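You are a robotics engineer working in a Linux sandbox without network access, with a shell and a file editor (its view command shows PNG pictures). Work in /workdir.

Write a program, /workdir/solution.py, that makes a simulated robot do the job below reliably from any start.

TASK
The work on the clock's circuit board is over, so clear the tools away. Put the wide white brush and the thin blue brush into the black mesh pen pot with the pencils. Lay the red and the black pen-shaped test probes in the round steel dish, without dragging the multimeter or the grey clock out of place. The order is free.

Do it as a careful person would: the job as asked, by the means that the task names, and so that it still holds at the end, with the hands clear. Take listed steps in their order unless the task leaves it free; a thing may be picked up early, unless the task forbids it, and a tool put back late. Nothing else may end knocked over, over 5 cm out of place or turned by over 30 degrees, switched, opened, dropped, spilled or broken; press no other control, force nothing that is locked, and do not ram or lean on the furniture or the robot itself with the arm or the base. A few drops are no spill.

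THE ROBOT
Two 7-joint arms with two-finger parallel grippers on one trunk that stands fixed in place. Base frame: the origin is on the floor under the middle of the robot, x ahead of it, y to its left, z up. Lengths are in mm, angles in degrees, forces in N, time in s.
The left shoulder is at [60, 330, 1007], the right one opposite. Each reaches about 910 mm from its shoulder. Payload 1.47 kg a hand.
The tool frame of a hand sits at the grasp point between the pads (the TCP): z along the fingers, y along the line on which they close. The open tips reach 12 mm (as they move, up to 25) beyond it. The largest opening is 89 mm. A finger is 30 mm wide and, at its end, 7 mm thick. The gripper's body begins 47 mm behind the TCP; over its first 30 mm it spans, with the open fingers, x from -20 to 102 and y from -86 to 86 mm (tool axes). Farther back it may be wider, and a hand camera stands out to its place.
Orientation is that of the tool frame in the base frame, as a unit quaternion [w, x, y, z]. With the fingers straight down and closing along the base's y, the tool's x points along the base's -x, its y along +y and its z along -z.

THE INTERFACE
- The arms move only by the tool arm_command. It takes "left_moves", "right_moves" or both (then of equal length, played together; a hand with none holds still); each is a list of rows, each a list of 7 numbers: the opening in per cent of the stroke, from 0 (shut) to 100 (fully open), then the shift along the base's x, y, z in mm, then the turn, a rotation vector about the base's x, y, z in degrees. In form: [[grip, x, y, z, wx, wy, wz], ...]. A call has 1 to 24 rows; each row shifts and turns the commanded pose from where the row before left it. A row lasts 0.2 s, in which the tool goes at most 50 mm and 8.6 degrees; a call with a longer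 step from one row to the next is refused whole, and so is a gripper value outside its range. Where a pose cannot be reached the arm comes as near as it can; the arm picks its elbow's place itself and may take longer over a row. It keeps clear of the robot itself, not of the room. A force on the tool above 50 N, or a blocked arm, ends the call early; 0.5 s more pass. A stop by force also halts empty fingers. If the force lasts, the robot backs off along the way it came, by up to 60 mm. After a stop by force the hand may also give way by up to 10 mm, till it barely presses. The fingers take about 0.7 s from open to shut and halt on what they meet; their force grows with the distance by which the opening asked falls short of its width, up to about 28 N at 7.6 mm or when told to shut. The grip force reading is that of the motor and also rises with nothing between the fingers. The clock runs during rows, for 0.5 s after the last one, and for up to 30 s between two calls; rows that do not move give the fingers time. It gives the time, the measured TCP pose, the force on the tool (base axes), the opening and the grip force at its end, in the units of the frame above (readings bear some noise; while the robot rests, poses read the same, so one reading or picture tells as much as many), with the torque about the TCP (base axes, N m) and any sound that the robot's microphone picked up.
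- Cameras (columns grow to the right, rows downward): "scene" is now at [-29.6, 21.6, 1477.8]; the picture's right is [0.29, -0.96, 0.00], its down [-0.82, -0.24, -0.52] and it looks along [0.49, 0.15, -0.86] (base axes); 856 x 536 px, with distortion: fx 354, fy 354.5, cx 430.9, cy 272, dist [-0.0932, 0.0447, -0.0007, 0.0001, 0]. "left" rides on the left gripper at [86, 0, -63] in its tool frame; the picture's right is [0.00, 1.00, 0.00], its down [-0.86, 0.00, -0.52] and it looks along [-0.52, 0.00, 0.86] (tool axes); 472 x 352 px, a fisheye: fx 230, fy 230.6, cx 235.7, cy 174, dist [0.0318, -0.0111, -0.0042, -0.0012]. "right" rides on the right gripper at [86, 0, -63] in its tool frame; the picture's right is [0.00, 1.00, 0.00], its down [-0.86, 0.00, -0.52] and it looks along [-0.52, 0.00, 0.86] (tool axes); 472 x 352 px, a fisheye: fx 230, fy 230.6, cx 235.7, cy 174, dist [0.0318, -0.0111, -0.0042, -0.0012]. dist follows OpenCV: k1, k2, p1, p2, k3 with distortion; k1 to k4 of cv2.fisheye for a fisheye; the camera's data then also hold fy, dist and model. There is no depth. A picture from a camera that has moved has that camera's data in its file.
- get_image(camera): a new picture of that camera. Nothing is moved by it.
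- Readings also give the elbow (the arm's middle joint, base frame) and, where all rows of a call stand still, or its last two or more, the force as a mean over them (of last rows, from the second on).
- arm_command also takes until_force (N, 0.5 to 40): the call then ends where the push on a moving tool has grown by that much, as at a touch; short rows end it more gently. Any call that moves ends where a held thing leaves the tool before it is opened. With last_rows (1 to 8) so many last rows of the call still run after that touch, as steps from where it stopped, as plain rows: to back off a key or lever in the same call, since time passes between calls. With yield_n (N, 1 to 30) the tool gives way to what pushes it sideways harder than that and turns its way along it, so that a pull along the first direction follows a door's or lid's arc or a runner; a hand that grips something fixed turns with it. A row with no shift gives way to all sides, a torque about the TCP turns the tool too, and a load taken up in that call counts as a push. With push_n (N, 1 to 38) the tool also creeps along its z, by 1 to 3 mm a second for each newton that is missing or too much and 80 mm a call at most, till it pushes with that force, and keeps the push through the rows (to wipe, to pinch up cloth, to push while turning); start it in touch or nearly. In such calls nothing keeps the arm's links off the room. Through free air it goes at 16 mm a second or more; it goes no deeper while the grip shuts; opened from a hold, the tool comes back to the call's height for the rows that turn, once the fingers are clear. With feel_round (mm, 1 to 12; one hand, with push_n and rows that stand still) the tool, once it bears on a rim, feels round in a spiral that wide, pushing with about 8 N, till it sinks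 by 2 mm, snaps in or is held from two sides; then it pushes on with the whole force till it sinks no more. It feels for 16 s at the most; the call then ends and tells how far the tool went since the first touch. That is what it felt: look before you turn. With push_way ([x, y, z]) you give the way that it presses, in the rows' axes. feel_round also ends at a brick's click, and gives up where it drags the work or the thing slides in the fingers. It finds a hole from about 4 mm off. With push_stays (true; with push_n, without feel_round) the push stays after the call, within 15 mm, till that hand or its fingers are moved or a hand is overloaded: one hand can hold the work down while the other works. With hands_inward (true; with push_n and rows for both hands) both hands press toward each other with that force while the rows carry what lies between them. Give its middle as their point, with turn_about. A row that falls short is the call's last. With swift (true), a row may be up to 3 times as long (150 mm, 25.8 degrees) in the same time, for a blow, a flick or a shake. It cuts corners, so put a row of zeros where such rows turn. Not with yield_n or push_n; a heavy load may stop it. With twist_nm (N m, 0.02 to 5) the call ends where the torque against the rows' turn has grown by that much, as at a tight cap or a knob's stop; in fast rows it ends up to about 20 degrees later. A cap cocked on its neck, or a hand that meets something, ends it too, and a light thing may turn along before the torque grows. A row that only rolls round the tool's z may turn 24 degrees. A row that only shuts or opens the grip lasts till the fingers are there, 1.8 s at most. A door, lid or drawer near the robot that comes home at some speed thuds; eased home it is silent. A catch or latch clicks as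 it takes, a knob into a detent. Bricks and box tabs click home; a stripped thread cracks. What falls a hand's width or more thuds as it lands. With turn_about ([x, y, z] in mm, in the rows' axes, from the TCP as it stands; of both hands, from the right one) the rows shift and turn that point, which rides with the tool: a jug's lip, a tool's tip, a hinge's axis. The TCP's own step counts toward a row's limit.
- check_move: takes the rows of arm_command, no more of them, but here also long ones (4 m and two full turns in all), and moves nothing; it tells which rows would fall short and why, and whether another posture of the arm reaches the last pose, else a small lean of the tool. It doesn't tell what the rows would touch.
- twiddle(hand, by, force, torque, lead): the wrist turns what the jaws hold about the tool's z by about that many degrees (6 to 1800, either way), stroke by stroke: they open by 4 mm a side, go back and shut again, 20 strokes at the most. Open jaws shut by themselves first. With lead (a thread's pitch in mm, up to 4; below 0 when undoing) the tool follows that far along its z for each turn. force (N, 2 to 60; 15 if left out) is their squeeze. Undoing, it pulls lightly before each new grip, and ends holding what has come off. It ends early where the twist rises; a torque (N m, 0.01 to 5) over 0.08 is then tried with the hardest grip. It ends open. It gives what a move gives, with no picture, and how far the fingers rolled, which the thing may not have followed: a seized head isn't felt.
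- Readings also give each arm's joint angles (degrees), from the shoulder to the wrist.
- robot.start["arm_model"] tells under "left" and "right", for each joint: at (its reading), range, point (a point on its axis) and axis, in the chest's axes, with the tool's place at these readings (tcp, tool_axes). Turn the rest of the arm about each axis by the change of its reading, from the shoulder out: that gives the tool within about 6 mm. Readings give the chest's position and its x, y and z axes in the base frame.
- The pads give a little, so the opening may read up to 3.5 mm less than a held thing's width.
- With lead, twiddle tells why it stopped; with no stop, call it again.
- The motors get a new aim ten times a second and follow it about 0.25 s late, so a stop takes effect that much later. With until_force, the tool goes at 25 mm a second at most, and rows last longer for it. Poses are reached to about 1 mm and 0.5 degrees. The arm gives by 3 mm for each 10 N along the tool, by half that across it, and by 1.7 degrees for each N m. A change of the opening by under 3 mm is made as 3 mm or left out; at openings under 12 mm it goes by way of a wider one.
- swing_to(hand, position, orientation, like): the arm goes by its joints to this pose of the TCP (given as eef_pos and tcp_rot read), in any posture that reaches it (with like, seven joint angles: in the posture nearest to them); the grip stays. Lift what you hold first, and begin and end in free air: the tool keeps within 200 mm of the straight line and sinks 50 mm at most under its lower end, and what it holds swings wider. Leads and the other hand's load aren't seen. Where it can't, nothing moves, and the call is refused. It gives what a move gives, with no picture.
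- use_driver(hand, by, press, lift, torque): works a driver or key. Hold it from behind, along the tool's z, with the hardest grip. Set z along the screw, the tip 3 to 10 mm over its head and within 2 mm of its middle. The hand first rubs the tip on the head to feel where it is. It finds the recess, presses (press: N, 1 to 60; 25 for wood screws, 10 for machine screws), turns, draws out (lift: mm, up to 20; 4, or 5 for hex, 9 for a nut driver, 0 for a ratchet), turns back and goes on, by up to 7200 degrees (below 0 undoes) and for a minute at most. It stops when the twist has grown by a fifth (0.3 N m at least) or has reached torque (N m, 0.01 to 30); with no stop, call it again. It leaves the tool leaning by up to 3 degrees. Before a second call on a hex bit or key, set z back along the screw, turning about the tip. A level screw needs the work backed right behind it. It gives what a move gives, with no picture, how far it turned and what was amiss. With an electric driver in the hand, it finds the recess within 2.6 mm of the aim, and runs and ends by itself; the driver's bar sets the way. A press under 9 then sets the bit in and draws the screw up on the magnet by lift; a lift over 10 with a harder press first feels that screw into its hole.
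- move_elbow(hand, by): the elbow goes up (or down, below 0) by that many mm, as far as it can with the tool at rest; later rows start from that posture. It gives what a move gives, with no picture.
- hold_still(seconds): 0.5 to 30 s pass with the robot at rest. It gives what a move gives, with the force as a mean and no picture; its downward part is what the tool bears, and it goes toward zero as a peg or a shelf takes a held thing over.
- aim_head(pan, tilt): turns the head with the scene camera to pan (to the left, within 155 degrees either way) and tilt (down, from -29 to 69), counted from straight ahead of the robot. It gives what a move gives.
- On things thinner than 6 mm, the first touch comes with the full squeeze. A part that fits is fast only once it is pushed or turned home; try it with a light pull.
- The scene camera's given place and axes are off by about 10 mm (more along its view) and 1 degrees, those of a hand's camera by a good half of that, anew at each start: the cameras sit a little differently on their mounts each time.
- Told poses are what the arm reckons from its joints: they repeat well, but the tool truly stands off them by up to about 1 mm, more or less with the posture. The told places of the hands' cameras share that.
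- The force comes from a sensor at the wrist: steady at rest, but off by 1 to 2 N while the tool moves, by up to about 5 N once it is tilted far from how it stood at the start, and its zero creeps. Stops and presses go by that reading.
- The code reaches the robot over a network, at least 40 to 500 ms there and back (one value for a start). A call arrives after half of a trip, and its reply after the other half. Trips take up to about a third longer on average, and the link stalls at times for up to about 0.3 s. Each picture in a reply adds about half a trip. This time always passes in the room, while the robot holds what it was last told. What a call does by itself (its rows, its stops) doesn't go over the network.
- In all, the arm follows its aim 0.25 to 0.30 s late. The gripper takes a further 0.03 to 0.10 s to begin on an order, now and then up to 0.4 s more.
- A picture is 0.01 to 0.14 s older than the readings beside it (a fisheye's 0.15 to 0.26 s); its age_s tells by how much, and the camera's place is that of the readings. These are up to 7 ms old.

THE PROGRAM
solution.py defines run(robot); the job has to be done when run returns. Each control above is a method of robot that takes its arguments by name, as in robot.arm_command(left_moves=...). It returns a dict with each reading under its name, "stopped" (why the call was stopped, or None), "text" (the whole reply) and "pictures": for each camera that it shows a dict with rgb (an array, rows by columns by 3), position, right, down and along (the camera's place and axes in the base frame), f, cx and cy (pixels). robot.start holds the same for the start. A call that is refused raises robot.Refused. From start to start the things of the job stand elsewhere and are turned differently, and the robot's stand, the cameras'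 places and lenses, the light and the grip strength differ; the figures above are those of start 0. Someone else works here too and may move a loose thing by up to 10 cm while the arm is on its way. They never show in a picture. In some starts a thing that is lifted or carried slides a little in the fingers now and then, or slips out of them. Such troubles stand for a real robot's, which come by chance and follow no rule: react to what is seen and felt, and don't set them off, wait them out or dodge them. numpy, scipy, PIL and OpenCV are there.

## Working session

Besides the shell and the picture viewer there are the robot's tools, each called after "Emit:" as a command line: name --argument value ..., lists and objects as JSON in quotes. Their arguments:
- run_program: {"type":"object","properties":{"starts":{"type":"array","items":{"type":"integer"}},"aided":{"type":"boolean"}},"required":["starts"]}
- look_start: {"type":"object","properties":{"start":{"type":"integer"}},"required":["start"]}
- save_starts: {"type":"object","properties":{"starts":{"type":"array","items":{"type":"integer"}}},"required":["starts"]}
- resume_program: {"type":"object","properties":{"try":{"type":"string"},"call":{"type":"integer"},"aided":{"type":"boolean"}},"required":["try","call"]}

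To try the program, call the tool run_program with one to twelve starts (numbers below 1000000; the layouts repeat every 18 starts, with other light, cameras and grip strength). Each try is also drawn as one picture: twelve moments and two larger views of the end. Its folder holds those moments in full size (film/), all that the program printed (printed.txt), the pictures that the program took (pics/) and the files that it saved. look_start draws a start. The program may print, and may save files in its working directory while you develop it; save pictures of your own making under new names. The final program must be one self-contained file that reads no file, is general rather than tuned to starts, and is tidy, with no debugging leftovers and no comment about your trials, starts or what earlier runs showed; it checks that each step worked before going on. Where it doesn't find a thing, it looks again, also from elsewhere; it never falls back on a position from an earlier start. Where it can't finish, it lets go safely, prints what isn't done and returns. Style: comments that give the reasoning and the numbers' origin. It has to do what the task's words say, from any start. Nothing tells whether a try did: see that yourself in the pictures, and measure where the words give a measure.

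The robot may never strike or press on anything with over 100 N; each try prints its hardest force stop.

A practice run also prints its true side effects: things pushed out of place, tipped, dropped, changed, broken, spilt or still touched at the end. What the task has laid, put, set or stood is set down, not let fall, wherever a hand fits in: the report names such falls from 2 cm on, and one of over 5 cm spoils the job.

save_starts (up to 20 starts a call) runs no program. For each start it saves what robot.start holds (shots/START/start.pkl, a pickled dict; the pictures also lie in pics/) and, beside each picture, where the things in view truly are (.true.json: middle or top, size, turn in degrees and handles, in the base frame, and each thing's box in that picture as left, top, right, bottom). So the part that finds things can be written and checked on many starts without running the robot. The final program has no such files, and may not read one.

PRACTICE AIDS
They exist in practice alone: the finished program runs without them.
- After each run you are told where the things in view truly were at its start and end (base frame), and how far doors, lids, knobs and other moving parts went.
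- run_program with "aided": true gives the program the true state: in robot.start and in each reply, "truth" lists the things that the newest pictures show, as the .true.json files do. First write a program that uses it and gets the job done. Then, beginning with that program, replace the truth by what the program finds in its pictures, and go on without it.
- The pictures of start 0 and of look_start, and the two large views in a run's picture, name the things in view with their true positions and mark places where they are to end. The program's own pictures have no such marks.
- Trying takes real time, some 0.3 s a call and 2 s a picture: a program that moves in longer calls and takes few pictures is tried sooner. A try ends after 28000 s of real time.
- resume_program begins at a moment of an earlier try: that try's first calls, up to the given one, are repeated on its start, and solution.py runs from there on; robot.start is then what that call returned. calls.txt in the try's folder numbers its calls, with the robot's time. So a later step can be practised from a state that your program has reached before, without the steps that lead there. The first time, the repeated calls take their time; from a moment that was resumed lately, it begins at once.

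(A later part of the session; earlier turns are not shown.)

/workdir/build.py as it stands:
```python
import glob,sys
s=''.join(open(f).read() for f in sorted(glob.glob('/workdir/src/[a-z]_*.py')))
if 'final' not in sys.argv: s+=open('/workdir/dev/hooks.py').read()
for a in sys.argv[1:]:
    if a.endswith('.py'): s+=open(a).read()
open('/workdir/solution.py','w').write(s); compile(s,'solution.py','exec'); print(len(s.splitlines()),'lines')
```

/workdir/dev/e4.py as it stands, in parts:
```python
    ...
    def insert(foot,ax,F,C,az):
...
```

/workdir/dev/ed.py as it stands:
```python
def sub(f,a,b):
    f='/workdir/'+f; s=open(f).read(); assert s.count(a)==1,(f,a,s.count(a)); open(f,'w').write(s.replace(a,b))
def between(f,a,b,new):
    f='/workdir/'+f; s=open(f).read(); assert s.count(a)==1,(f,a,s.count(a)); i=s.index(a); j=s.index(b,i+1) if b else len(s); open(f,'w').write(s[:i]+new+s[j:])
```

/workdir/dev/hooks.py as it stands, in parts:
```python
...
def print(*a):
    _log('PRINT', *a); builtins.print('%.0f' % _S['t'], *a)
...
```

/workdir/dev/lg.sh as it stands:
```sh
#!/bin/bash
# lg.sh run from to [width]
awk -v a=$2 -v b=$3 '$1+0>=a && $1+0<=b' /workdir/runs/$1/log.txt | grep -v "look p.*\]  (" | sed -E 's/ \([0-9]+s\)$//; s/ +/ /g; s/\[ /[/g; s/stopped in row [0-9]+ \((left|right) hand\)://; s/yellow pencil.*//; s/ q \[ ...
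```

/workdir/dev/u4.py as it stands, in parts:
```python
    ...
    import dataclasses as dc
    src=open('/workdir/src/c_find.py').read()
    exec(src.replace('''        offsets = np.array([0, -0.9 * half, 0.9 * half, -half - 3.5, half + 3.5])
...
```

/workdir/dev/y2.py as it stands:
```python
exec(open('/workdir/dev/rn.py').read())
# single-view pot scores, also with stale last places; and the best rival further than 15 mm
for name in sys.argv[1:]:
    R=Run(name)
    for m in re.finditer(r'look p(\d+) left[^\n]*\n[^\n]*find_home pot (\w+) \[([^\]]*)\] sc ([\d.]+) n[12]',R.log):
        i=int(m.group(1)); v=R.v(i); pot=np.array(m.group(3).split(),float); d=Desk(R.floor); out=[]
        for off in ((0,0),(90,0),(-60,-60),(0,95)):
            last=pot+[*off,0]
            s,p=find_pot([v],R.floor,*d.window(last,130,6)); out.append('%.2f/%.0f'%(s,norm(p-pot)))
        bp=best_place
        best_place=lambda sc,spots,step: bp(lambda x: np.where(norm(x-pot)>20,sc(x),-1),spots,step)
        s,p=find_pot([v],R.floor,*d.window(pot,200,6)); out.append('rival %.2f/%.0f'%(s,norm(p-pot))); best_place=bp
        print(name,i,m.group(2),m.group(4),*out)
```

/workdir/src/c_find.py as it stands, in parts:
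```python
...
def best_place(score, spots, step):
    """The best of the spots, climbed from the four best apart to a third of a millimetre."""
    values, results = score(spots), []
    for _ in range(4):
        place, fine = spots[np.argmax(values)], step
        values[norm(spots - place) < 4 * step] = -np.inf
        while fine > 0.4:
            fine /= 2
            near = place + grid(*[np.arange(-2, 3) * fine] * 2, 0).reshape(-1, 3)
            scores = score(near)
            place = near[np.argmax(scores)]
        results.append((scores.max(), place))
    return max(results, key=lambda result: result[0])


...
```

```bash
cd /workdir; cat runs/01[0-6]_*/log.txt | grep "find_home" | sed -E 's/.*find_home (pot|dish) (True|False) .* sc ([0-9.]+) (n[0-9]+) .*/\1 \4 \3/' | grep -E "^(pot|dish) n" | python -c "
import sys,collections,numpy as np
D=collections.defaultdict(list)
for l in sys.stdin:
    a,n,s=l.split()[:3]; D[a,n].append(float(s))
for k in sorted(D): print(k,len(D[k]),np.sort(D[k])[:12],np.median(D[k]))
"; ls runs | tail -40 | tr '\n' ' '
```

```text
('dish', 'n1') 45 [0.43 0.56 0.72 0.72 0.72 0.74 0.77 0.77 0.78 0.78 0.79 0.79] 0.87
('dish', 'n3') 94 [0.49 0.49 0.5  0.51 0.52 0.52 0.54 0.54 0.55 0.55 0.56 0.6 ] 0.65
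('dish', 'n6') 28 [0.62 0.62 0.63 0.63 0.64 0.64 0.65 0.65 0.66 0.66 0.68 0.68] 0.71
('pot', 'n1') 41 [0.11 0.13 0.14 0.15 0.15 0.16 0.19 0.19 0.37 0.38 0.39 0.41] 0.45
('pot', 'n2') 21 [0.3  0.4  0.42 0.42 0.45 0.46 0.47 0.48 0.49 0.5  0.52 0.53] 0.52
('pot', 'n3') 75 [0.28 0.33 0.33 0.35 0.35 0.37 0.37 0.38 0.39 0.39 0.4  0.4 ] 0.46
('pot', 'n6') 28 [0.36 0.36 0.41 0.41 0.42 0.42 0.43 0.43 0.45 0.45 0.45 0.45] 0.46499999999999997
005_start4 005_start6 005_start7 005_start8 005_start9 006_start10 006_start11 006_start12 006_start13 006_start14 006_start15 006_start16 006_start17 007_start0 008_start0 009_start1 009_start2 009_start3 009_start4 009_start5 009_start6 010_start10 010_start7 010_start8 010_start9 011_start1 011_start7 012_start0 013_start10 013_start11 013_start12 013_start8 014_start11 015_start10 016_start29 016_start31 016_start32 016_start33 016_start34 016_start35 
```

```bash
cd /workdir; cat > /tmp/e.py <<'E'
import sys; sys.path.insert(0,'/workdir/dev')
from ed import *
sub('src/c_find.py','climbed from the four best apart','climbed from the eight best apart')
sub('src/c_find.py','''    for _ in range(4):
        place, fine''','''    for _ in range(8):
        place, fine''')
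sub('src/c_find.py','< 4 * step] = -np.inf','< 2 * step] = -np.inf')
E
python /tmp/e.py; python dev/y2.py 016_start34 | tail -3; python build.py
```

```text
016_start34 76 False 0.19 0.37/2 0.37/2 0.37/2 0.37/3 rival 0.29/33
016_start34 87 True 0.42 0.38/0 0.38/0 0.38/0 0.38/0 rival 0.30/29
016_start34 88 False 0.11 0.39/0 0.39/0 0.39/0 0.39/0 rival 0.27/31
1698 lines
```

Emit:
run_program --starts '[36,37,38,39,40,41,42,43,44,45,46,48]' --aided true

```text
start 36: the program ran to its end; ended at 472 s after 240 calls; force stops 0; side effects: none; picture: runs/017_start36/film.png
truly, at the start (base frame, mm): flat brush middle [629.0, 106.0, 774.0], turned 171.0 degrees; pen pot middle [534.0, -165.0, 802.0], turned -149.0 degrees; fine brush middle [641.0, -207.0, 756.0], turned 88.0 degrees; test probe middle [607.0, 271.0, 759.0], turned -88.0 degrees; steel parts dish middle [572.0, 444.0, 774.0], turned -84.0 degrees; test probe middle [739.0, 515.0, 759.0], turned 97.0 degrees; multimeter middle [490.0, 263.0, 766.0], turned -172.0 degrees; alarm clock middle [655.0, 196.0, 772.0], turned -95.0 degrees; test lead plug middle [475.0, 313.0, 787.0], turned -172.0 degrees; test lead plug middle [477.0, 299.0, 787.0], turned -172.0 degrees; range dial middle [490.0, 267.0, 783.0], turned to 135.0 degrees (shut 0.0, open 270.0); test lead middle [531.0, 313.0, 740.0]; phone charger middle [547.0, 689.0, 818.0], turned -90.0 degrees; phone middle [573.0, 599.0, 758.0], turned -70.0 degrees; short pencil middle [542.0, -155.0, 823.0], turned -149.0 degrees; ctrl key middle [721.0, 394.0, 782.0], slid to -0.0 (shut 0.0, open 4.0)
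truly, at the end (base frame, mm): flat brush middle [545.0, -149.0, 835.0], turned 13.0 degrees; pen pot middle [534.0, -165.0, 802.0], turned -149.0 degrees; fine brush middle [551.0, -180.0, 830.0], turned -12.0 degrees; test probe middle [569.0, 453.0, 775.0], turned 18.0 degrees; steel parts dish middle [572.0, 444.0, 774.0], turned -84.0 degrees; test probe middle [582.0, 437.0, 772.0], turned 29.0 degrees; multimeter middle [490.0, 263.0, 766.0], turned -172.0 degrees; alarm clock middle [655.0, 196.0, 772.0], turned -95.0 degrees; test lead plug middle [475.0, 313.0, 787.0], turned -172.0 degrees; test lead plug middle [477.0, 299.0, 787.0], turned -172.0 degrees; range dial middle [490.0, 267.0, 783.0], turned to 135.0 degrees (shut 0.0, open 270.0); short pencil middle [526.0, -176.0, 822.0], turned -165.0 degrees; test lead middle [475.0, 357.0, 742.0]; short pencil middle [544.0, -161.0, 822.0], turned -151.0 degrees; test lead middle [451.0, 363.0, 667.0]; travel adaptor middle [499.0, 686.0, 798.0], turned -90.0 degrees
truly, parts that move: range dial turns from 0 (shut) to 270 (open) degrees: 135 at the start, 135 to 135 on the way, 135 at the end; ctrl key slides from 0 (shut) to 4 (open) mm: -0 at the start, -0 to -0 on the way, -0 at the end; menu mouse button slides from 0 (shut) to 1 (open) mm: -0 at the start, -0 to -0 on the way, -0 at the end; main mouse button slides from 0 (shut) to 1 (open) mm: -0 at the start, -0 to -0 on the way, -0 at the end; keypad enter key slides from 0 (shut) to 4 (open) mm: -0 at the start, -0 to -0 on the way, -0 at the end; keypad period key slides from 0 (shut) to 4 (open) mm: -0 at the start, -0 to -0 on the way, -0 at the end; keypad three key slides from 0 (shut) to 4 (open) mm: -0 at the start, -0 to -0 on the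 way, -0 at the end; scroll wheel turns from 0 (shut) to 360 (open) degrees: -0 at the start, -0 to -0 on the way, -0 at the end

start 37: the program ran to its end; ended at 515 s after 266 calls; force stops 0; side effects: none; picture: runs/017_start37/film.png
truly, at the start (base frame, mm): flat brush middle [629.0, 107.0, 774.0], turned 171.0 degrees; pen pot middle [550.0, -164.0, 802.0], turned 103.0 degrees; fine brush middle [589.0, -87.0, 756.0], turned 0.0 degrees; test probe middle [607.0, 271.0, 759.0], turned -88.0 degrees; steel parts dish middle [580.0, 460.0, 774.0], turned -90.0 degrees; test probe middle [656.0, 350.0, 759.0], turned -89.0 degrees; multimeter middle [500.0, 233.0, 766.0], turned -16.0 degrees; alarm clock middle [655.0, 196.0, 772.0], turned -95.0 degrees; short pencil middle [543.0, -153.0, 823.0], turned 103.0 degrees; short pencil middle [557.0, -175.0, 823.0], turned 103.0 degrees; computer mouse middle [597.0, 11.0, 773.0], turned -91.0 degrees; menu mouse button middle [635.0, -6.0, 775.0], slid to -0.0 (shut 0.0, open 1.0); main mouse button middle [636.0, 26.0, 775.0], slid to -0.0 (shut 0.0, open 1.0); test lead plug middle [494.0, 181.0, 787.0], turned -16.0 degrees; test lead plug middle [498.0, 194.0, 787.0], turned -16.0 degrees; keypad period key middle [709.0, 6.0, 782.0], slid to -0.0 (shut 0.0, open 4.0)
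truly, at the end (base frame, mm): flat brush middle [537.0, -177.0, 846.0], turned 90.0 degrees; pen pot middle [550.0, -164.0, 802.0], turned 103.0 degrees; fine brush middle [539.0, -152.0, 827.0], turned 103.0 degrees; test probe middle [570.0, 469.0, 776.0], turned 39.0 degrees; steel parts dish middle [579.0, 460.0, 774.0], turned -89.0 degrees; test probe middle [585.0, 452.0, 774.0], turned 17.0 degrees; multimeter middle [500.0, 233.0, 766.0], turned -16.0 degrees; alarm clock middle [655.0, 196.0, 772.0], turned -95.0 degrees; short pencil middle [557.0, -175.0, 823.0], turned 102.0 degrees; short pencil middle [546.0, -153.0, 822.0], turned 103.0 degrees; range dial middle [499.0, 229.0, 783.0], turned to 135.0 degrees (shut 0.0, open 270.0); test lead plug middle [498.0, 194.0, 787.0], turned -16.0 degrees; test lead plug middle [494.0, 181.0, 787.0], turned -16.0 degrees; test lead middle [487.0, 236.0, 737.0]; travel adaptor middle [499.0, 686.0, 798.0], turned -90.0 degrees; plastic jug middle [684.0, -413.0, 818.0], turned -10.0 degrees
truly, parts that move: menu mouse button slides from 0 (shut) to 1 (open) mm: -0 at the start, -0 to -0 on the way, -0 at the end; main mouse button slides from 0 (shut) to 1 (open) mm: -0 at the start, -0 to -0 on the way, -0 at the end; keypad period key slides from 0 (shut) to 4 (open) mm: -0 at the start, -0 to -0 on the way, -0 at the end; keypad enter key slides from 0 (shut) to 4 (open) mm: -0 at the start, -0 to -0 on the way, -0 at the end; keypad three key slides from 0 (shut) to 4 (open) mm: -0 at the start, -0 to -0 on the way, -0 at the end; scroll wheel turns from 0 (shut) to 360 (open) degrees: -0 at the start, -0 to -0 on the way, -0 at the end; keypad plus key slides from 0 (shut) to 4 (open) mm: -0 at the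 start, -0 to -0 on the way, -0 at the end; keypad six key slides from 0 (shut) to 4 (open) mm: -0 at the start, -0 to -0 on the way, -0 at the end

start 38: the program ran to its end; ended at 668 s after 336 calls; force stops 0; side effects: none; picture: runs/017_start38/film.png
truly, at the start (base frame, mm): flat brush middle [579.0, 106.0, 774.0], turned 171.0 degrees; pen pot middle [521.0, -211.0, 802.0], turned -20.0 degrees; fine brush middle [629.0, -206.0, 756.0], turned -99.0 degrees; test probe middle [557.0, 271.0, 759.0], turned -88.0 degrees; steel parts dish middle [530.0, 460.0, 774.0], turned -90.0 degrees; test probe middle [673.0, 510.0, 759.0], turned -69.0 degrees; multimeter middle [443.0, 220.0, 766.0], turned 7.0 degrees; alarm clock middle [605.0, 196.0, 772.0], turned -95.0 degrees; short pencil middle [508.0, -211.0, 823.0], turned -20.0 degrees; short pencil middle [534.0, -211.0, 823.0], turned -20.0 degrees; computer mouse middle [547.0, 11.0, 773.0], turned -91.0 degrees; range dial middle [444.0, 216.0, 783.0], turned to 135.0 degrees (shut 0.0, open 270.0); test lead plug middle [456.0, 183.0, 787.0], turned 7.0 degrees; test lead plug middle [457.0, 169.0, 787.0], turned 7.0 degrees; menu mouse button middle [585.0, -6.0, 775.0], slid to -0.0 (shut 0.0, open 1.0); main mouse button middle [586.0, 26.0, 775.0], slid to -0.0 (shut 0.0, open 1.0)
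truly, at the end (base frame, mm): flat brush middle [504.0, -229.0, 838.0], turned -137.0 degrees; pen pot middle [521.0, -211.0, 802.0], turned -20.0 degrees; fine brush middle [531.0, -181.0, 840.0], turned 95.0 degrees; test probe middle [525.0, 438.0, 779.0], turned 159.0 degrees; steel parts dish middle [531.0, 460.0, 774.0], turned -90.0 degrees; test probe middle [536.0, 471.0, 774.0], turned -10.0 degrees; multimeter middle [443.0, 220.0, 766.0], turned 7.0 degrees; alarm clock middle [605.0, 196.0, 772.0], turned -95.0 degrees; short pencil middle [512.0, -206.0, 822.0], turned -35.0 degrees; short pencil middle [535.0, -207.0, 823.0], turned -24.0 degrees; test lead middle [499.0, 336.0, 769.0]; range dial middle [443.0, 216.0, 783.0], turned to 135.0 degrees (shut 0.0, open 270.0); test lead plug middle [456.0, 183.0, 787.0], turned 7.0 degrees; test lead plug middle [457.0, 169.0, 787.0], turned 7.0 degrees; plastic jug middle [634.0, -413.0, 818.0], turned -10.0 degrees; test lead middle [431.0, 306.0, 695.0]
truly, parts that move: range dial turns from 0 (shut) to 270 (open) degrees: 135 at the start, 135 to 135 on the way, 135 at the end; menu mouse button slides from 0 (shut) to 1 (open) mm: -0 at the start, -0 to -0 on the way, -0 at the end; main mouse button slides from 0 (shut) to 1 (open) mm: -0 at the start, -0 to -0 on the way, -0 at the end; keypad enter key slides from 0 (shut) to 4 (open) mm: -0 at the start, -0 to -0 on the way, -0 at the end; keypad period key slides from 0 (shut) to 4 (open) mm: -0 at the start, -0 to -0 on the way, -0 at the end; keypad three key slides from 0 (shut) to 4 (open) mm: -0 at the start, -0 to -0 on the way, -0 at the end; scroll wheel turns from 0 (shut) to 360 (open) degrees: -0 at the start, -0 to -0 on the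 way, -0 at the end; keypad plus key slides from 0 (shut) to 4 (open) mm: -0 at the start, -0 to -0 on the way, -0 at the end
380 Setback: the blue brush slipped out of the fingers.

start 39: the program ran to its end; ended at 558 s after 281 calls; force stops 0; side effects: none; picture: runs/017_start39/film.png
truly, at the start (base frame, mm): flat brush middle [679.0, 107.0, 774.0], turned 171.0 degrees; pen pot middle [639.0, -107.0, 802.0], turned -155.0 degrees; fine brush middle [552.0, -109.0, 756.0], turned -90.0 degrees; test probe middle [657.0, 271.0, 759.0], turned -88.0 degrees; steel parts dish middle [630.0, 460.0, 774.0], turned -90.0 degrees; test probe middle [705.0, 350.0, 759.0], turned -90.0 degrees; multimeter middle [566.0, 317.0, 766.0], turned -105.0 degrees; alarm clock middle [705.0, 196.0, 772.0], turned -95.0 degrees; test lead plug middle [514.0, 322.0, 787.0], turned -105.0 degrees; test lead plug middle [527.0, 319.0, 787.0], turned -105.0 degrees; short pencil middle [630.0, -116.0, 823.0], turned -154.0 degrees; short pencil middle [648.0, -98.0, 823.0], turned -154.0 degrees; range dial middle [562.0, 318.0, 783.0], turned to 135.0 degrees (shut 0.0, open 270.0); computer mouse middle [647.0, 11.0, 773.0], turned -91.0 degrees; ribbon cable middle [667.0, 196.0, 777.0], its own corners [[664.0, 204.0, 762.0], [664.0, 187.0, 762.0], [677.0, 188.0, 788.0], [678.0, 205.0, 788.0]], 53% lying open; test lead middle [607.0, 383.0, 755.0]
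truly, at the end (base frame, mm): flat brush middle [633.0, -123.0, 846.0], turned 97.0 degrees; pen pot middle [639.0, -107.0, 802.0], turned -155.0 degrees; fine brush middle [649.0, -93.0, 827.0], turned 22.0 degrees; test probe middle [625.0, 472.0, 775.0], turned 29.0 degrees; steel parts dish middle [630.0, 460.0, 774.0], turned -90.0 degrees; test probe middle [639.0, 454.0, 774.0], turned 32.0 degrees; multimeter middle [566.0, 317.0, 766.0], turned -105.0 degrees; alarm clock middle [705.0, 196.0, 772.0], turned -96.0 degrees; test lead plug middle [514.0, 322.0, 787.0], turned -105.0 degrees; test lead plug middle [527.0, 319.0, 787.0], turned -105.0 degrees; range dial middle [562.0, 318.0, 783.0], turned to 135.0 degrees (shut 0.0, open 270.0); test lead middle [579.0, 409.0, 764.0]; short pencil middle [629.0, -114.0, 822.0], turned -159.0 degrees; travel adaptor middle [549.0, 686.0, 798.0], turned -90.0 degrees; test lead middle [503.0, 393.0, 655.0]; short pencil middle [649.0, -100.0, 822.0], turned -159.0 degrees
truly, parts that move: range dial turns from 0 (shut) to 270 (open) degrees: 135 at the start, 135 to 135 on the way, 135 at the end; menu mouse button slides from 0 (shut) to 1 (open) mm: -0 at the start, -0 to -0 on the way, -0 at the end; main mouse button slides from 0 (shut) to 1 (open) mm: -0 at the start, -0 to -0 on the way, -0 at the end; keypad enter key slides from 0 (shut) to 4 (open) mm: -0 at the start, -0 to -0 on the way, -0 at the end; keypad period key slides from 0 (shut) to 4 (open) mm: -0 at the start, -0 to -0 on the way, -0 at the end; keypad zero key slides from 0 (shut) to 4 (open) mm: -0 at the start, -0 to -0 on the way, -0 at the end; keypad three key slides from 0 (shut) to 4 (open) mm: -0 at the start, -0 to -0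 on the way, -0 at the end; scroll wheel turns from 0 (shut) to 360 (open) degrees: -0 at the start, -0 to -0 on the way, -0 at the end

start 40: the program ran to its end; ended at 842 s after 433 calls; force stops 0; side effects: meter was pushed out of place; meter was to be left alone; picture: runs/017_start40/film.png
truly, at the start (base frame, mm): flat brush middle [679.0, 156.0, 774.0], turned 171.0 degrees; pen pot middle [582.0, -135.0, 802.0], turned 93.0 degrees; fine brush middle [639.0, -35.0, 756.0], turned 0.0 degrees; test probe middle [657.0, 321.0, 759.0], turned -88.0 degrees; steel parts dish middle [630.0, 510.0, 774.0], turned -90.0 degrees; test probe middle [706.0, 400.0, 759.0], turned -90.0 degrees; multimeter middle [569.0, 346.0, 766.0], turned 180.0 degrees; alarm clock middle [705.0, 246.0, 772.0], turned -95.0 degrees; short pencil middle [577.0, -123.0, 823.0], turned 93.0 degrees; short pencil middle [587.0, -147.0, 823.0], turned 93.0 degrees; test lead plug middle [561.0, 398.0, 787.0], turned 180.0 degrees; test lead plug middle [561.0, 384.0, 787.0], turned 180.0 degrees; range dial middle [569.0, 350.0, 783.0], turned to 135.0 degrees (shut 0.0, open 270.0); computer mouse middle [647.0, 61.0, 773.0], turned -91.0 degrees; menu mouse button middle [685.0, 44.0, 775.0], slid to -0.0 (shut 0.0, open 1.0); main mouse button middle [686.0, 76.0, 775.0], slid to -0.0 (shut 0.0, open 1.0)
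truly, at the end (base frame, mm): flat brush middle [555.0, -137.0, 841.0], turned 167.0 degrees; pen pot middle [583.0, -134.0, 802.0], turned 93.0 degrees; fine brush middle [581.0, -150.0, 826.0], turned -78.0 degrees; test probe middle [629.0, 520.0, 782.0], turned 155.0 degrees; steel parts dish middle [631.0, 525.0, 774.0], turned -94.0 degrees; test probe middle [639.0, 529.0, 774.0], turned 34.0 degrees; multimeter middle [636.0, 398.0, 788.0], turned -172.0 degrees; alarm clock middle [705.0, 246.0, 772.0], turned -95.0 degrees; test lead plug middle [622.0, 437.0, 827.0], turned -172.0 degrees; test lead plug middle [624.0, 424.0, 822.0], turned -172.0 degrees; range dial middle [637.0, 395.0, 805.0], turned to 135.0 degrees (shut 0.0, open 270.0); test lead middle [546.0, 457.0, 743.0]; short pencil middle [591.0, -146.0, 823.0], turned 88.0 degrees; short pencil middle [583.0, -124.0, 821.0], turned 99.0 degrees; test lead middle [662.0, 510.0, 779.0]; ribbon cable middle [667.0, 246.0, 777.0], its own corners [[664.0, 254.0, 762.0], [664.0, 237.0, 762.0], [677.0, 237.0, 788.0], [678.0, 254.0, 788.0]], 53% lying open
truly, parts that move: range dial turns from 0 (shut) to 270 (open) degrees: 135 at the start, 135 to 135 on the way, 135 at the end; menu mouse button slides from 0 (shut) to 1 (open) mm: -0 at the start, -0 to -0 on the way, -0 at the end; main mouse button slides from 0 (shut) to 1 (open) mm: -0 at the start, -0 to -0 on the way, -0 at the end; keypad enter key slides from 0 (shut) to 4 (open) mm: -0 at the start, -0 to -0 on the way, -0 at the end; keypad period key slides from 0 (shut) to 4 (open) mm: -0 at the start, -0 to -0 on the way, -0 at the end; scroll wheel turns from 0 (shut) to 360 (open) degrees: -0 at the start, -0 to -0 on the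 way, -0 at the end; keypad plus key slides from 0 (shut) to 4 (open) mm: -0 at the start, -0 to -0 on the way, -0 at the end; alt key slides from 0 (shut) to 4 (open) mm: -0 at the start, -0 to -0 on the way, -0 at the end
381 Setback: the red probe did not go into its place.
395 Setback: no way to put the red probe in its place.
463 Setback: something is in the way to the red probe.

start 41: the program ran to its end; ended at 473 s after 245 calls; force stops 0; side effects: none; picture: runs/017_start41/film.png
truly, at the start (base frame, mm): flat brush middle [629.0, 156.0, 774.0], turned 171.0 degrees; pen pot middle [530.0, -116.0, 802.0], turned -169.0 degrees; fine brush middle [624.0, -205.0, 756.0], turned -8.0 degrees; test probe middle [583.0, 361.0, 760.0], turned 97.0 degrees; steel parts dish middle [580.0, 510.0, 774.0], turned -90.0 degrees; test probe middle [755.0, 530.0, 758.0], turned -174.0 degrees; multimeter middle [510.0, 316.0, 766.0], turned -1.0 degrees; alarm clock middle [655.0, 246.0, 772.0], turned -95.0 degrees; short pencil middle [519.0, -123.0, 823.0], turned -169.0 degrees; short pencil middle [541.0, -110.0, 823.0], turned -169.0 degrees; computer mouse middle [597.0, 61.0, 773.0], turned -91.0 degrees; menu mouse button middle [635.0, 44.0, 775.0], slid to -0.0 (shut 0.0, open 1.0); main mouse button middle [636.0, 76.0, 775.0], slid to -0.0 (shut 0.0, open 1.0); test lead plug middle [517.0, 264.0, 787.0], turned -1.0 degrees; test lead plug middle [518.0, 278.0, 787.0], turned -1.0 degrees; range dial middle [510.0, 312.0, 783.0], turned to 135.0 degrees (shut 0.0, open 270.0)
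truly, at the end (base frame, mm): flat brush middle [515.0, -134.0, 835.0], turned -176.0 degrees; pen pot middle [530.0, -116.0, 802.0], turned -169.0 degrees; fine brush middle [544.0, -122.0, 826.0], turned 2.0 degrees; test probe middle [562.0, 524.0, 780.0], turned 52.0 degrees; steel parts dish middle [580.0, 510.0, 774.0], turned -90.0 degrees; test probe middle [593.0, 505.0, 773.0], turned 52.0 degrees; multimeter middle [510.0, 316.0, 766.0], turned -1.0 degrees; alarm clock middle [655.0, 246.0, 772.0], turned -95.0 degrees; range dial middle [510.0, 312.0, 783.0], turned to 135.0 degrees (shut 0.0, open 270.0); test lead plug middle [518.0, 278.0, 787.0], turned -1.0 degrees; test lead plug middle [517.0, 264.0, 787.0], turned -1.0 degrees; test lead middle [566.0, 385.0, 769.0]; short pencil middle [519.0, -117.0, 821.0], turned -147.0 degrees; short pencil middle [540.0, -108.0, 822.0], turned -177.0 degrees; ribbon cable middle [617.0, 246.0, 777.0], its own corners [[614.0, 254.0, 762.0], [614.0, 237.0, 762.0], [627.0, 237.0, 788.0], [628.0, 254.0, 788.0]], 53% lying open; computer power button middle [755.0, -503.0, 1121.0], slid to -0.0 (shut 0.0, open 2.0)
truly, parts that move: menu mouse button slides from 0 (shut) to 1 (open) mm: -0 at the start, -0 to -0 on the way, -0 at the end; main mouse button slides from 0 (shut) to 1 (open) mm: -0 at the start, -0 to -0 on the way, -0 at the end; range dial turns from 0 (shut) to 270 (open) degrees: 135 at the start, 135 to 135 on the way, 135 at the end; keypad enter key slides from 0 (shut) to 4 (open) mm: -0 at the start, -0 to -0 on the way, -0 at the end; keypad period key slides from 0 (shut) to 4 (open) mm: -0 at the start, -0 to -0 on the way, -0 at the end; keypad three key slides from 0 (shut) to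 4 (open) mm: -0 at the start, -0 to -0 on the way, -0 at the end; scroll wheel turns from 0 (shut) to 360 (open) degrees: -0 at the start, -0 to -0 on the way, -0 at the end; keypad plus key slides from 0 (shut) to 4 (open) mm: -0 at the start, -0 to -0 on the way, -0 at the end

start 42: the program ran to its end; ended at 525 s after 259 calls; force stops 0; side effects: none; picture: runs/017_start42/film.png
truly, at the start (base frame, mm): flat brush middle [679.0, 156.0, 774.0], turned 171.0 degrees; pen pot middle [668.0, -188.0, 802.0], turned -170.0 degrees; fine brush middle [631.0, -25.0, 756.0], turned -6.0 degrees; test probe middle [657.0, 321.0, 759.0], turned -88.0 degrees; steel parts dish middle [630.0, 510.0, 774.0], turned -90.0 degrees; test probe middle [707.0, 400.0, 758.0], turned -90.0 degrees; multimeter middle [568.0, 313.0, 766.0], turned -12.0 degrees; alarm clock middle [705.0, 246.0, 772.0], turned -95.0 degrees; test lead plug middle [565.0, 260.0, 787.0], turned -12.0 degrees; test lead plug middle [568.0, 274.0, 787.0], turned -12.0 degrees; range dial middle [567.0, 309.0, 783.0], turned to 135.0 degrees (shut 0.0, open 270.0); short pencil middle [657.0, -194.0, 823.0], turned -170.0 degrees; computer mouse middle [647.0, 61.0, 773.0], turned -91.0 degrees; short pencil middle [679.0, -182.0, 823.0], turned -170.0 degrees; menu mouse button middle [685.0, 44.0, 775.0], slid to -0.0 (shut 0.0, open 1.0); main mouse button middle [686.0, 76.0, 775.0], slid to -0.0 (shut 0.0, open 1.0)
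truly, at the end (base frame, mm): flat brush middle [658.0, -199.0, 845.0], turned 125.0 degrees; pen pot middle [669.0, -188.0, 802.0], turned -170.0 degrees; fine brush middle [669.0, -156.0, 841.0], turned 93.0 degrees; test probe middle [626.0, 522.0, 775.0], turned 21.0 degrees; steel parts dish middle [630.0, 510.0, 774.0], turned -90.0 degrees; test probe middle [641.0, 501.0, 774.0], turned 30.0 degrees; multimeter middle [568.0, 313.0, 766.0], turned -12.0 degrees; alarm clock middle [705.0, 246.0, 772.0], turned -95.0 degrees; range dial middle [567.0, 309.0, 783.0], turned to 135.0 degrees (shut 0.0, open 270.0); test lead middle [567.0, 415.0, 763.0]; test lead plug middle [568.0, 274.0, 787.0], turned -12.0 degrees; test lead plug middle [565.0, 260.0, 787.0], turned -12.0 degrees; short pencil middle [656.0, -191.0, 822.0], turned -169.0 degrees; short pencil middle [680.0, -181.0, 822.0], turned -173.0 degrees; test lead middle [503.0, 373.0, 659.0]; ribbon cable middle [667.0, 246.0, 777.0], its own corners [[664.0, 254.0, 762.0], [664.0, 237.0, 762.0], [677.0, 237.0, 788.0], [678.0, 254.0, 788.0]], 53% lying open
truly, parts that move: range dial turns from 0 (shut) to 270 (open) degrees: 135 at the start, 135 to 135 on the way, 135 at the end; menu mouse button slides from 0 (shut) to 1 (open) mm: -0 at the start, -0 to -0 on the way, -0 at the end; main mouse button slides from 0 (shut) to 1 (open) mm: -0 at the start, -0 to -0 on the way, -0 at the end; keypad enter key slides from 0 (shut) to 4 (open) mm: -0 at the start, -0 to -0 on the way, -0 at the end; keypad period key slides from 0 (shut) to 4 (open) mm: -0 at the start, -0 to -0 on the way, -0 at the end; keypad zero key slides from 0 (shut) to 4 (open) mm: -0 at the start, -0 to -0 on the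 way, -0 at the end; keypad three key slides from 0 (shut) to 4 (open) mm: -0 at the start, -0 to -0 on the way, -0 at the end; scroll wheel turns from 0 (shut) to 360 (open) degrees: -0 at the start, -0 to -0 on the way, -0 at the end

start 43: the program ran to its end; ended at 470 s after 256 calls; force stops 0; side effects: none; picture: runs/017_start43/film.png
truly, at the start (base frame, mm): flat brush middle [579.0, 106.0, 774.0], turned 171.0 degrees; pen pot middle [456.0, -245.0, 802.0], turned 48.0 degrees; fine brush middle [621.0, -137.0, 756.0], turned -77.0 degrees; test probe middle [557.0, 271.0, 759.0], turned -88.0 degrees; steel parts dish middle [530.0, 460.0, 774.0], turned -90.0 degrees; test probe middle [606.0, 350.0, 759.0], turned -90.0 degrees; multimeter middle [471.0, 302.0, 766.0], turned -18.0 degrees; alarm clock middle [605.0, 196.0, 772.0], turned -95.0 degrees; short pencil middle [461.0, -233.0, 823.0], turned 48.0 degrees; short pencil middle [451.0, -257.0, 823.0], turned 48.0 degrees; computer mouse middle [547.0, 11.0, 773.0], turned -91.0 degrees; menu mouse button middle [585.0, -6.0, 775.0], slid to -0.0 (shut 0.0, open 1.0); main mouse button middle [586.0, 26.0, 775.0], slid to -0.0 (shut 0.0, open 1.0); test lead plug middle [463.0, 250.0, 787.0], turned -18.0 degrees; test lead plug middle [467.0, 263.0, 787.0], turned -18.0 degrees; keypad period key middle [659.0, 6.0, 782.0], slid to -0.0 (shut 0.0, open 4.0)
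truly, at the end (base frame, mm): flat brush middle [444.0, -224.0, 846.0], turned 146.0 degrees; pen pot middle [456.0, -245.0, 802.0], turned 48.0 degrees; fine brush middle [426.0, -254.0, 839.0], turned -138.0 degrees; test probe middle [529.0, 471.0, 773.0], turned 33.0 degrees; steel parts dish middle [530.0, 460.0, 774.0], turned -90.0 degrees; test probe middle [542.0, 448.0, 774.0], turned 31.0 degrees; multimeter middle [471.0, 302.0, 766.0], turned -18.0 degrees; alarm clock middle [605.0, 196.0, 772.0], turned -95.0 degrees; short pencil middle [451.0, -257.0, 822.0], turned 48.0 degrees; short pencil middle [461.0, -233.0, 822.0], turned 48.0 degrees; range dial middle [470.0, 298.0, 783.0], turned to 135.0 degrees (shut 0.0, open 270.0); test lead plug middle [467.0, 263.0, 787.0], turned -18.0 degrees; test lead plug middle [463.0, 250.0, 787.0], turned -18.0 degrees; test lead middle [437.0, 265.0, 724.0]; plastic jug middle [634.0, -413.0, 818.0], turned -10.0 degrees; phone middle [523.0, 599.0, 758.0], turned -70.0 degrees
truly, parts that move: menu mouse button slides from 0 (shut) to 1 (open) mm: -0 at the start, -0 to -0 on the way, -0 at the end; main mouse button slides from 0 (shut) to 1 (open) mm: -0 at the start, -0 to -0 on the way, -0 at the end; keypad period key slides from 0 (shut) to 4 (open) mm: -0 at the start, -0 to -0 on the way, -0 at the end; keypad enter key slides from 0 (shut) to 4 (open) mm: -0 at the start, -0 to -0 on the way, -0 at the end; keypad three key slides from 0 (shut) to 4 (open) mm: -0 at the start, -0 to -0 on the way, -0 at the end; scroll wheel turns from 0 (shut) to 360 (open) degrees: -0 at the start, -0 to -0 on the way, -0 at the end; keypad plus key slides from 0 (shut) to 4 (open) mm: -0 at the start,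 -0 to -0 on the way, -0 at the end; keypad minus key slides from 0 (shut) to 4 (open) mm: -0 at the start, -0 to -0 on the way, -0 at the end

start 44: the program ran to its end; ended at 480 s after 261 calls; force stops 0; side effects: none; picture: runs/017_start44/film.png
truly, at the start (base frame, mm): flat brush middle [629.0, 106.0, 774.0], turned 171.0 degrees; pen pot middle [535.0, -195.0, 802.0], turned -12.0 degrees; fine brush middle [467.0, -143.0, 756.0], turned 89.0 degrees; test probe middle [607.0, 271.0, 759.0], turned -88.0 degrees; steel parts dish middle [580.0, 460.0, 774.0], turned -90.0 degrees; test probe middle [744.0, 452.0, 758.0], turned -179.0 degrees; multimeter middle [510.0, 299.0, 766.0], turned -50.0 degrees; alarm clock middle [655.0, 196.0, 772.0], turned -95.0 degrees; short pencil middle [522.0, -197.0, 823.0], turned -12.0 degrees; short pencil middle [548.0, -193.0, 823.0], turned -12.0 degrees; computer mouse middle [597.0, 11.0, 773.0], turned -91.0 degrees; menu mouse button middle [635.0, -6.0, 775.0], slid to -0.0 (shut 0.0, open 1.0); main mouse button middle [636.0, 26.0, 775.0], slid to -0.0 (shut 0.0, open 1.0); test lead plug middle [476.0, 259.0, 787.0], turned -50.0 degrees; test lead plug middle [486.0, 268.0, 787.0], turned -50.0 degrees; range dial middle [507.0, 296.0, 783.0], turned to 135.0 degrees (shut 0.0, open 270.0)
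truly, at the end (base frame, mm): flat brush middle [519.0, -201.0, 837.0], turned 140.0 degrees; pen pot middle [535.0, -195.0, 802.0], turned -12.0 degrees; fine brush middle [546.0, -206.0, 826.0], turned -21.0 degrees; test probe middle [560.0, 473.0, 776.0], turned 58.0 degrees; steel parts dish middle [580.0, 459.0, 774.0], turned -90.0 degrees; test probe middle [593.0, 455.0, 773.0], turned 45.0 degrees; multimeter middle [510.0, 299.0, 766.0], turned -50.0 degrees; alarm clock middle [655.0, 196.0, 772.0], turned -95.0 degrees; short pencil middle [525.0, -190.0, 821.0], turned 8.0 degrees; test lead plug middle [486.0, 268.0, 787.0], turned -50.0 degrees; test lead plug middle [476.0, 259.0, 787.0], turned -50.0 degrees; range dial middle [507.0, 296.0, 783.0], turned to 135.0 degrees (shut 0.0, open 270.0); short pencil middle [548.0, -191.0, 822.0], turned -27.0 degrees; test lead middle [504.0, 338.0, 753.0]; test lead middle [537.0, 371.0, 758.0]; travel adaptor middle [499.0, 686.0, 798.0], turned -90.0 degrees
truly, parts that move: menu mouse button slides from 0 (shut) to 1 (open) mm: -0 at the start, -0 to -0 on the way, -0 at the end; main mouse button slides from 0 (shut) to 1 (open) mm: -0 at the start, -0 to -0 on the way, -0 at the end; range dial turns from 0 (shut) to 270 (open) degrees: 135 at the start, 135 to 135 on the way, 135 at the end; keypad enter key slides from 0 (shut) to 4 (open) mm: -0 at the start, -0 to -0 on the way, -0 at the end; keypad period key slides from 0 (shut) to 4 (open) mm: -0 at the start, -0 to -0 on the way, -0 at the end; keypad three key slides from 0 (shut) to 4 (open) mm: -0 at the start, -0 to -0 on the way, -0 at the end; scroll wheel turns from 0 (shut) to 360 (open) degrees: -0 at the start, -0 to -0 on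 the way, -0 at the end; keypad plus key slides from 0 (shut) to 4 (open) mm: -0 at the start, -0 to -0 on the way, -0 at the end

start 45: the program ran to its end; ended at 572 s after 287 calls; force stops 0; side effects: none; picture: runs/017_start45/film.png
truly, at the start (base frame, mm): flat brush middle [629.0, 106.0, 774.0], turned 171.0 degrees; pen pot middle [540.0, -181.0, 802.0], turned 113.0 degrees; fine brush middle [630.0, -171.0, 756.0], turned -103.0 degrees; test probe middle [607.0, 271.0, 759.0], turned -88.0 degrees; steel parts dish middle [544.0, 444.0, 774.0], turned 9.0 degrees; test probe middle [656.0, 350.0, 759.0], turned -89.0 degrees; multimeter middle [531.0, 279.0, 766.0], turned -5.0 degrees; alarm clock middle [655.0, 196.0, 772.0], turned -95.0 degrees; short pencil middle [531.0, -172.0, 823.0], turned 113.0 degrees; range dial middle [531.0, 275.0, 783.0], turned to 135.0 degrees (shut 0.0, open 270.0); test lead plug middle [536.0, 240.0, 787.0], turned -5.0 degrees; short pencil middle [549.0, -191.0, 823.0], turned 113.0 degrees; test lead plug middle [535.0, 226.0, 787.0], turned -5.0 degrees; test lead middle [509.0, 245.0, 734.0]; computer mouse middle [597.0, 11.0, 773.0], turned -91.0 degrees; test lead middle [475.0, 349.0, 694.0]
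truly, at the end (base frame, mm): flat brush middle [496.0, -205.0, 837.0], turned -115.0 degrees; pen pot middle [512.0, -192.0, 802.0], turned 97.0 degrees; fine brush middle [510.0, -209.0, 827.0], turned -129.0 degrees; test probe middle [542.0, 458.0, 773.0], turned 31.0 degrees; steel parts dish middle [544.0, 444.0, 774.0], turned 9.0 degrees; test probe middle [556.0, 433.0, 774.0], turned 31.0 degrees; multimeter middle [531.0, 279.0, 766.0], turned -5.0 degrees; alarm clock middle [655.0, 196.0, 772.0], turned -95.0 degrees; short pencil middle [525.0, -200.0, 823.0], turned 80.0 degrees; short pencil middle [514.0, -181.0, 822.0], turned 69.0 degrees; range dial middle [531.0, 275.0, 783.0], turned to 135.0 degrees (shut 0.0, open 270.0); test lead plug middle [536.0, 240.0, 787.0], turned -5.0 degrees; test lead plug middle [535.0, 226.0, 787.0], turned -5.0 degrees; test lead middle [491.0, 242.0, 739.0]; test lead middle [459.0, 340.0, 689.0]; travel adaptor middle [499.0, 686.0, 798.0], turned -90.0 degrees
truly, parts that move: range dial turns from 0 (shut) to 270 (open) degrees: 135 at the start, 135 to 135 on the way, 135 at the end; menu mouse button slides from 0 (shut) to 1 (open) mm: -0 at the start, -0 to -0 on the way, -0 at the end; main mouse button slides from 0 (shut) to 1 (open) mm: -0 at the start, -0 to -0 on the way, -0 at the end; keypad enter key slides from 0 (shut) to 4 (open) mm: -0 at the start, -0 to -0 on the way, -0 at the end; keypad period key slides from 0 (shut) to 4 (open) mm: -0 at the start, -0 to -0 on the way, -0 at the end; keypad three key slides from 0 (shut) to 4 (open) mm: -0 at the start, -0 to -0 on the way, -0 at the end; scroll wheel turns from 0 (shut) to 360 (open) degrees: -0 at the start, -0 to -0 on the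 way, -0 at the end; keypad plus key slides from 0 (shut) to 4 (open) mm: -0 at the start, -0 to -0 on the way, -0 at the end
432 Setback: no way to take the blue brush.

start 46: the program ran to its end; ended at 1327 s after 692 calls; force stops 0; side effects: none; picture: runs/017_start46/film.png
truly, at the start (base frame, mm): flat brush middle [629.0, 156.0, 774.0], turned 171.0 degrees; pen pot middle [582.0, -79.0, 802.0], turned -132.0 degrees; fine brush middle [490.0, -42.0, 756.0], turned -91.0 degrees; test probe middle [607.0, 321.0, 759.0], turned -88.0 degrees; steel parts dish middle [580.0, 510.0, 774.0], turned -90.0 degrees; test probe middle [730.0, 588.0, 759.0], turned 104.0 degrees; multimeter middle [514.0, 359.0, 769.0], turned 90.0 degrees; alarm clock middle [655.0, 246.0, 772.0], turned -95.0 degrees; range dial middle [518.0, 359.0, 786.0], turned to 135.0 degrees (shut 0.0, open 270.0); computer power button middle [755.0, -503.0, 1121.0], slid to -0.0 (shut 0.0, open 2.0); test lead plug middle [551.0, 368.0, 791.0], turned 90.0 degrees; test lead plug middle [565.0, 368.0, 791.0], turned 90.0 degrees; test lead middle [536.0, 363.0, 744.0]; phone charger middle [547.0, 739.0, 818.0], turned -90.0 degrees; travel adaptor middle [499.0, 736.0, 798.0], turned -90.0 degrees; phone middle [573.0, 649.0, 758.0], turned -70.0 degrees
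truly, at the end (base frame, mm): flat brush middle [602.0, -73.0, 833.0], turned 53.0 degrees; pen pot middle [582.0, -79.0, 802.0], turned -132.0 degrees; fine brush middle [490.0, -42.0, 756.0], turned -91.0 degrees; test probe middle [607.0, 321.0, 759.0], turned -88.0 degrees; steel parts dish middle [580.0, 510.0, 774.0], turned -90.0 degrees; test probe middle [730.0, 588.0, 759.0], turned 104.0 degrees; multimeter middle [514.0, 359.0, 769.0], turned 90.0 degrees; alarm clock middle [655.0, 246.0, 772.0], turned -95.0 degrees; range dial middle [518.0, 359.0, 786.0], turned to 135.0 degrees (shut 0.0, open 270.0); test lead plug middle [551.0, 368.0, 791.0], turned 90.0 degrees; test lead plug middle [565.0, 368.0, 791.0], turned 90.0 degrees; test lead middle [536.0, 363.0, 744.0]; test lead middle [482.0, 389.0, 701.0]; ribbon cable middle [617.0, 246.0, 777.0], its own corners [[614.0, 254.0, 762.0], [614.0, 237.0, 762.0], [627.0, 237.0, 788.0], [628.0, 254.0, 788.0]], 53% lying open; short pencil middle [575.0, -87.0, 821.0], turned -130.0 degrees; plastic jug middle [684.0, -363.0, 818.0], turned -10.0 degrees
truly, parts that move: range dial turns from 0 (shut) to 270 (open) degrees: 135 at the start, 135 to 135 on the way, 135 at the end; computer power button slides from 0 (shut) to 2 (open) mm: -0 at the start, -0 to -0 on the way, -0 at the end; menu mouse button slides from 0 (shut) to 1 (open) mm: -0 at the start, -0 to -0 on the way, -0 at the end; main mouse button slides from 0 (shut) to 1 (open) mm: -0 at the start, -0 to -0 on the way, -0 at the end; keypad enter key slides from 0 (shut) to 4 (open) mm: -0 at the start, -0 to -0 on the way, -0 at the end; keypad period key slides from 0 (shut) to 4 (open) mm: -0 at the start, -0 to -0 on the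 way, -0 at the end; scroll wheel turns from 0 (shut) to 360 (open) degrees: -0 at the start, -0 to -0 on the way, -0 at the end; keypad plus key slides from 0 (shut) to 4 (open) mm: -0 at the start, -0 to -0 on the way, -0 at the end
332 Setback: the red probe is not where it was.
373 Setback: the fingers missed the red probe.
404 Setback: the red probe is not where it was.
446 Setback: the fingers missed the red probe.
488 Setback: the fingers missed the red probe.
532 Setback: the fingers missed the red probe.
575 Setback: the fingers missed the red probe.
609 Setback: the red probe is not where it was.
648 Setback: the red probe is not where it was.
882 Setback: the blue brush is not where it was.
1214 Setback: no way to take the white brush.
1327 Not done: the black probe is not in the dish.
1327 Not done: the red probe is not in the dish.
1327 Not done: the blue brush is not in the pot.

start 48: the program ran to its end; ended at 534 s after 284 calls; force stops 0; side effects: none; picture: runs/017_start48/film.png
truly, at the start (base frame, mm): flat brush middle [629.0, 106.0, 774.0], turned 171.0 degrees; pen pot middle [529.0, -192.0, 802.0], turned 15.0 degrees; fine brush middle [574.0, -112.0, 756.0], turned 180.0 degrees; test probe middle [607.0, 271.0, 759.0], turned -88.0 degrees; steel parts dish middle [580.0, 460.0, 774.0], turned -90.0 degrees; test probe middle [767.0, 501.0, 759.0], turned 53.0 degrees; multimeter middle [512.0, 270.0, 766.0], turned -20.0 degrees; alarm clock middle [655.0, 196.0, 772.0], turned -95.0 degrees; test lead plug middle [507.0, 231.0, 787.0], turned -20.0 degrees; test lead plug middle [503.0, 218.0, 787.0], turned -20.0 degrees; range dial middle [511.0, 266.0, 783.0], turned to 135.0 degrees (shut 0.0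, open 270.0); short pencil middle [518.0, -199.0, 823.0], turned 15.0 degrees; short pencil middle [540.0, -185.0, 823.0], turned 15.0 degrees; test lead middle [578.0, 340.0, 755.0]; ribbon cable middle [617.0, 196.0, 777.0], its own corners [[614.0, 204.0, 762.0], [614.0, 187.0, 762.0], [627.0, 187.0, 788.0], [628.0, 204.0, 788.0]], 53% lying open; clock circuit board middle [599.0, 189.0, 757.0], turned -90.0 degrees
truly, at the end (base frame, mm): flat brush middle [543.0, -177.0, 837.0], turned -2.0 degrees; pen pot middle [529.0, -192.0, 802.0], turned 15.0 degrees; fine brush middle [544.0, -202.0, 827.0], turned 2.0 degrees; test probe middle [572.0, 470.0, 776.0], turned 41.0 degrees; steel parts dish middle [580.0, 459.0, 774.0], turned -90.0 degrees; test probe middle [591.0, 455.0, 772.0], turned 41.0 degrees; multimeter middle [512.0, 270.0, 766.0], turned -20.0 degrees; alarm clock middle [655.0, 196.0, 772.0], turned -95.0 degrees; short pencil middle [518.0, -197.0, 822.0], turned 9.0 degrees; short pencil middle [541.0, -186.0, 822.0], turned 12.0 degrees; range dial middle [511.0, 266.0, 783.0], turned to 135.0 degrees (shut 0.0, open 270.0); test lead plug middle [507.0, 231.0, 787.0], turned -20.0 degrees; test lead middle [493.0, 352.0, 739.0]; test lead plug middle [502.0, 218.0, 787.0], turned -20.0 degrees; travel adaptor middle [499.0, 686.0, 798.0], turned -90.0 degrees; phone charger middle [547.0, 689.0, 818.0], turned -90.0 degrees
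truly, parts that move: range dial turns from 0 (shut) to 270 (open) degrees: 135 at the start, 135 to 135 on the way, 135 at the end; menu mouse button slides from 0 (shut) to 1 (open) mm: -0 at the start, -0 to -0 on the way, -0 at the end; main mouse button slides from 0 (shut) to 1 (open) mm: -0 at the start, -0 to -0 on the way, -0 at the end; keypad enter key slides from 0 (shut) to 4 (open) mm: -0 at the start, -0 to -0 on the way, -0 at the end; keypad period key slides from 0 (shut) to 4 (open) mm: -0 at the start, -0 to -0 on the way, -0 at the end; keypad three key slides from 0 (shut) to 4 (open) mm: -0 at the start, -0 to -0 on the way, -0 at the end; scroll wheel turns from 0 (shut) to 360 (open) degrees: -0 at the start, -0 to -0 on the way, -0 at the end; keypad plus key slides from 0 (shut) to 4 (open) mm: -0 at the start, -0 to -0 on the way, -0 at the end
```

```bash
cd /workdir; cp -r src dev/src_017; dev/lg.sh 017_start46 0 380 190 | grep -v follow | head -70
```

```text
 8 look p000 right cam [498.9 -60. 1090. ] flat b[629, 156, 774]y171t12 pen po[582, -79, 802]y-132t0 fine b[490, -42, 756]y-91t30 test p[607, 321, 759]y-88t3 steel [580, 510, 774]y-90t0 test
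 25 calib [-2.38, 8.52, 5.15, 1.03, -0.13, -0.05] 752.6 0.26
 56 calib [0.25, 9.06, -22.35, -0.09, 0.25, -0.21] 787.5 0.56
 60 find_home dish True [578.2 507. 770. ] sc 0.51 n6 
 60 find_stick black probe [727.8 578.9 775.5] [-16 99 0] sc 0.37 home False
 60 find_home dish True [578.2 507. 770. ] sc 0.51 n6 
 60 find_stick red probe [559.8 393.6 814.3] [22 88 42] sc 0.44 home False
 60 find_home pot False None sc 0.25 n6 None None
 60 find_stick None blue brush
 60 find_home pot False None sc 0.25 n6 None None
 60 find_stick white brush [631.3 156.9 774. ] [-100 3 0] sc 0.55 home False
 60 survey floor 770.0 edges 454.0 -258.0 642.0
 103 find_home dish True [587.6 515.2 770. ] sc 0.57 n3 
 103 find_stick None black probe
 122 find_home dish True [582.5 512. 770. ] sc 0.55 n3 
 122 find_stick black probe [727.2 580.8 775.5] [-22 98 0] sc 0.41 home False
 138 find_home dish True [582.2 518.1 770. ] sc 0.61 n3 
 138 find_stick None black probe
 156 find_stick black probe [662.5 95.5 819.6] [25 -87 -43] sc 0.41 home False
 177 find_stick None black probe
 177 find_stick None black probe
 198 find_stick None black probe
 198 find_stick None black probe
 219 find_stick None black probe
 241 find_stick black probe [757.9 138.8 783.6] [-4 -99 -13] sc 0.38 home False
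 260 find_stick None black probe
 279 find_home dish True [582.6 512.2 770. ] sc 0.53 n3 
 279 find_stick black probe [727.1 581.3 775.5] [-22 98 0] sc 0.45 home False
 300 find_home dish True [588.2 516. 770. ] sc 0.59 n3 
 300 find_stick None black probe
 318 find_home dish True [578.9 503. 770. ] sc 0.53 n3 
 318 find_stick red probe [605.3 329.7 798.1] [5 -100 2] sc 0.43 home False
 318 choose_grip left dish grip 10 gap 22 s -10 [604.8 340. 813.9] z [0. -2. -100.] x [5. -100. 2.]
 328 jaws left [528.7 433. 979.4] gap 22.1 F [-0.5, 0.1, 0.0] 
 332 seen red probe [607.5 314.1 798.3] [3 -100 2] sc 0.79 apart 16.0
 332 pick_up SETBACK the red probe is not where it was
 332 PRINT Setback: the red probe is not where it was.
 346 find_home dish True [579. 503. 770.] sc 0.61 n3 
 346 find_stick red probe [610.7 316.1 798.2] [3 -100 -4] sc 0.50 home False
 346 choose_grip left dish grip 37 gap 15 s -26 [609.9 341.5 815. ] z [-0. 4. -100.] x [3. -100. -4.]
 358 jaws left [572.9 382.6 975.3] gap 14.7 F [-0.5, 0.0, 0.2] 
 362 seen red probe [608.5 315.3 798.2] [3 -100 -4] sc 0.77 apart 2.5
 366 feel to [607.8 341.4 835. ] left [607.7 341.2 835. ] gap 14.7 F [-0.4, -0.1, 0.0] 
 367 seen red probe [609. 317.7 798.3] [-1 -100 -4] sc 0.67 apart 2.9
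 370 feel to [609.1 341.4 821. ] left [609.3 341.2 820.9] gap 14.7 F [-0.4, 0.3, 0.1] 
 371 feel to [609.1 341.4 815. ] left [609.1 341.3 815.3] gap 14.7 F [-0.8, 0.0, 0.0] 
 372 jaws left [609. 341.3 815.3] gap 0.0 F [-0.8, 0.0, -0.1] 
 373 jaws left [609.1 341.3 815.3] gap 14.7 F [-0.8, -0.1, 0.1] 
 373 pick_up SETBACK the fingers missed the red probe
 373 PRINT Setback: the fingers missed the red probe.
```

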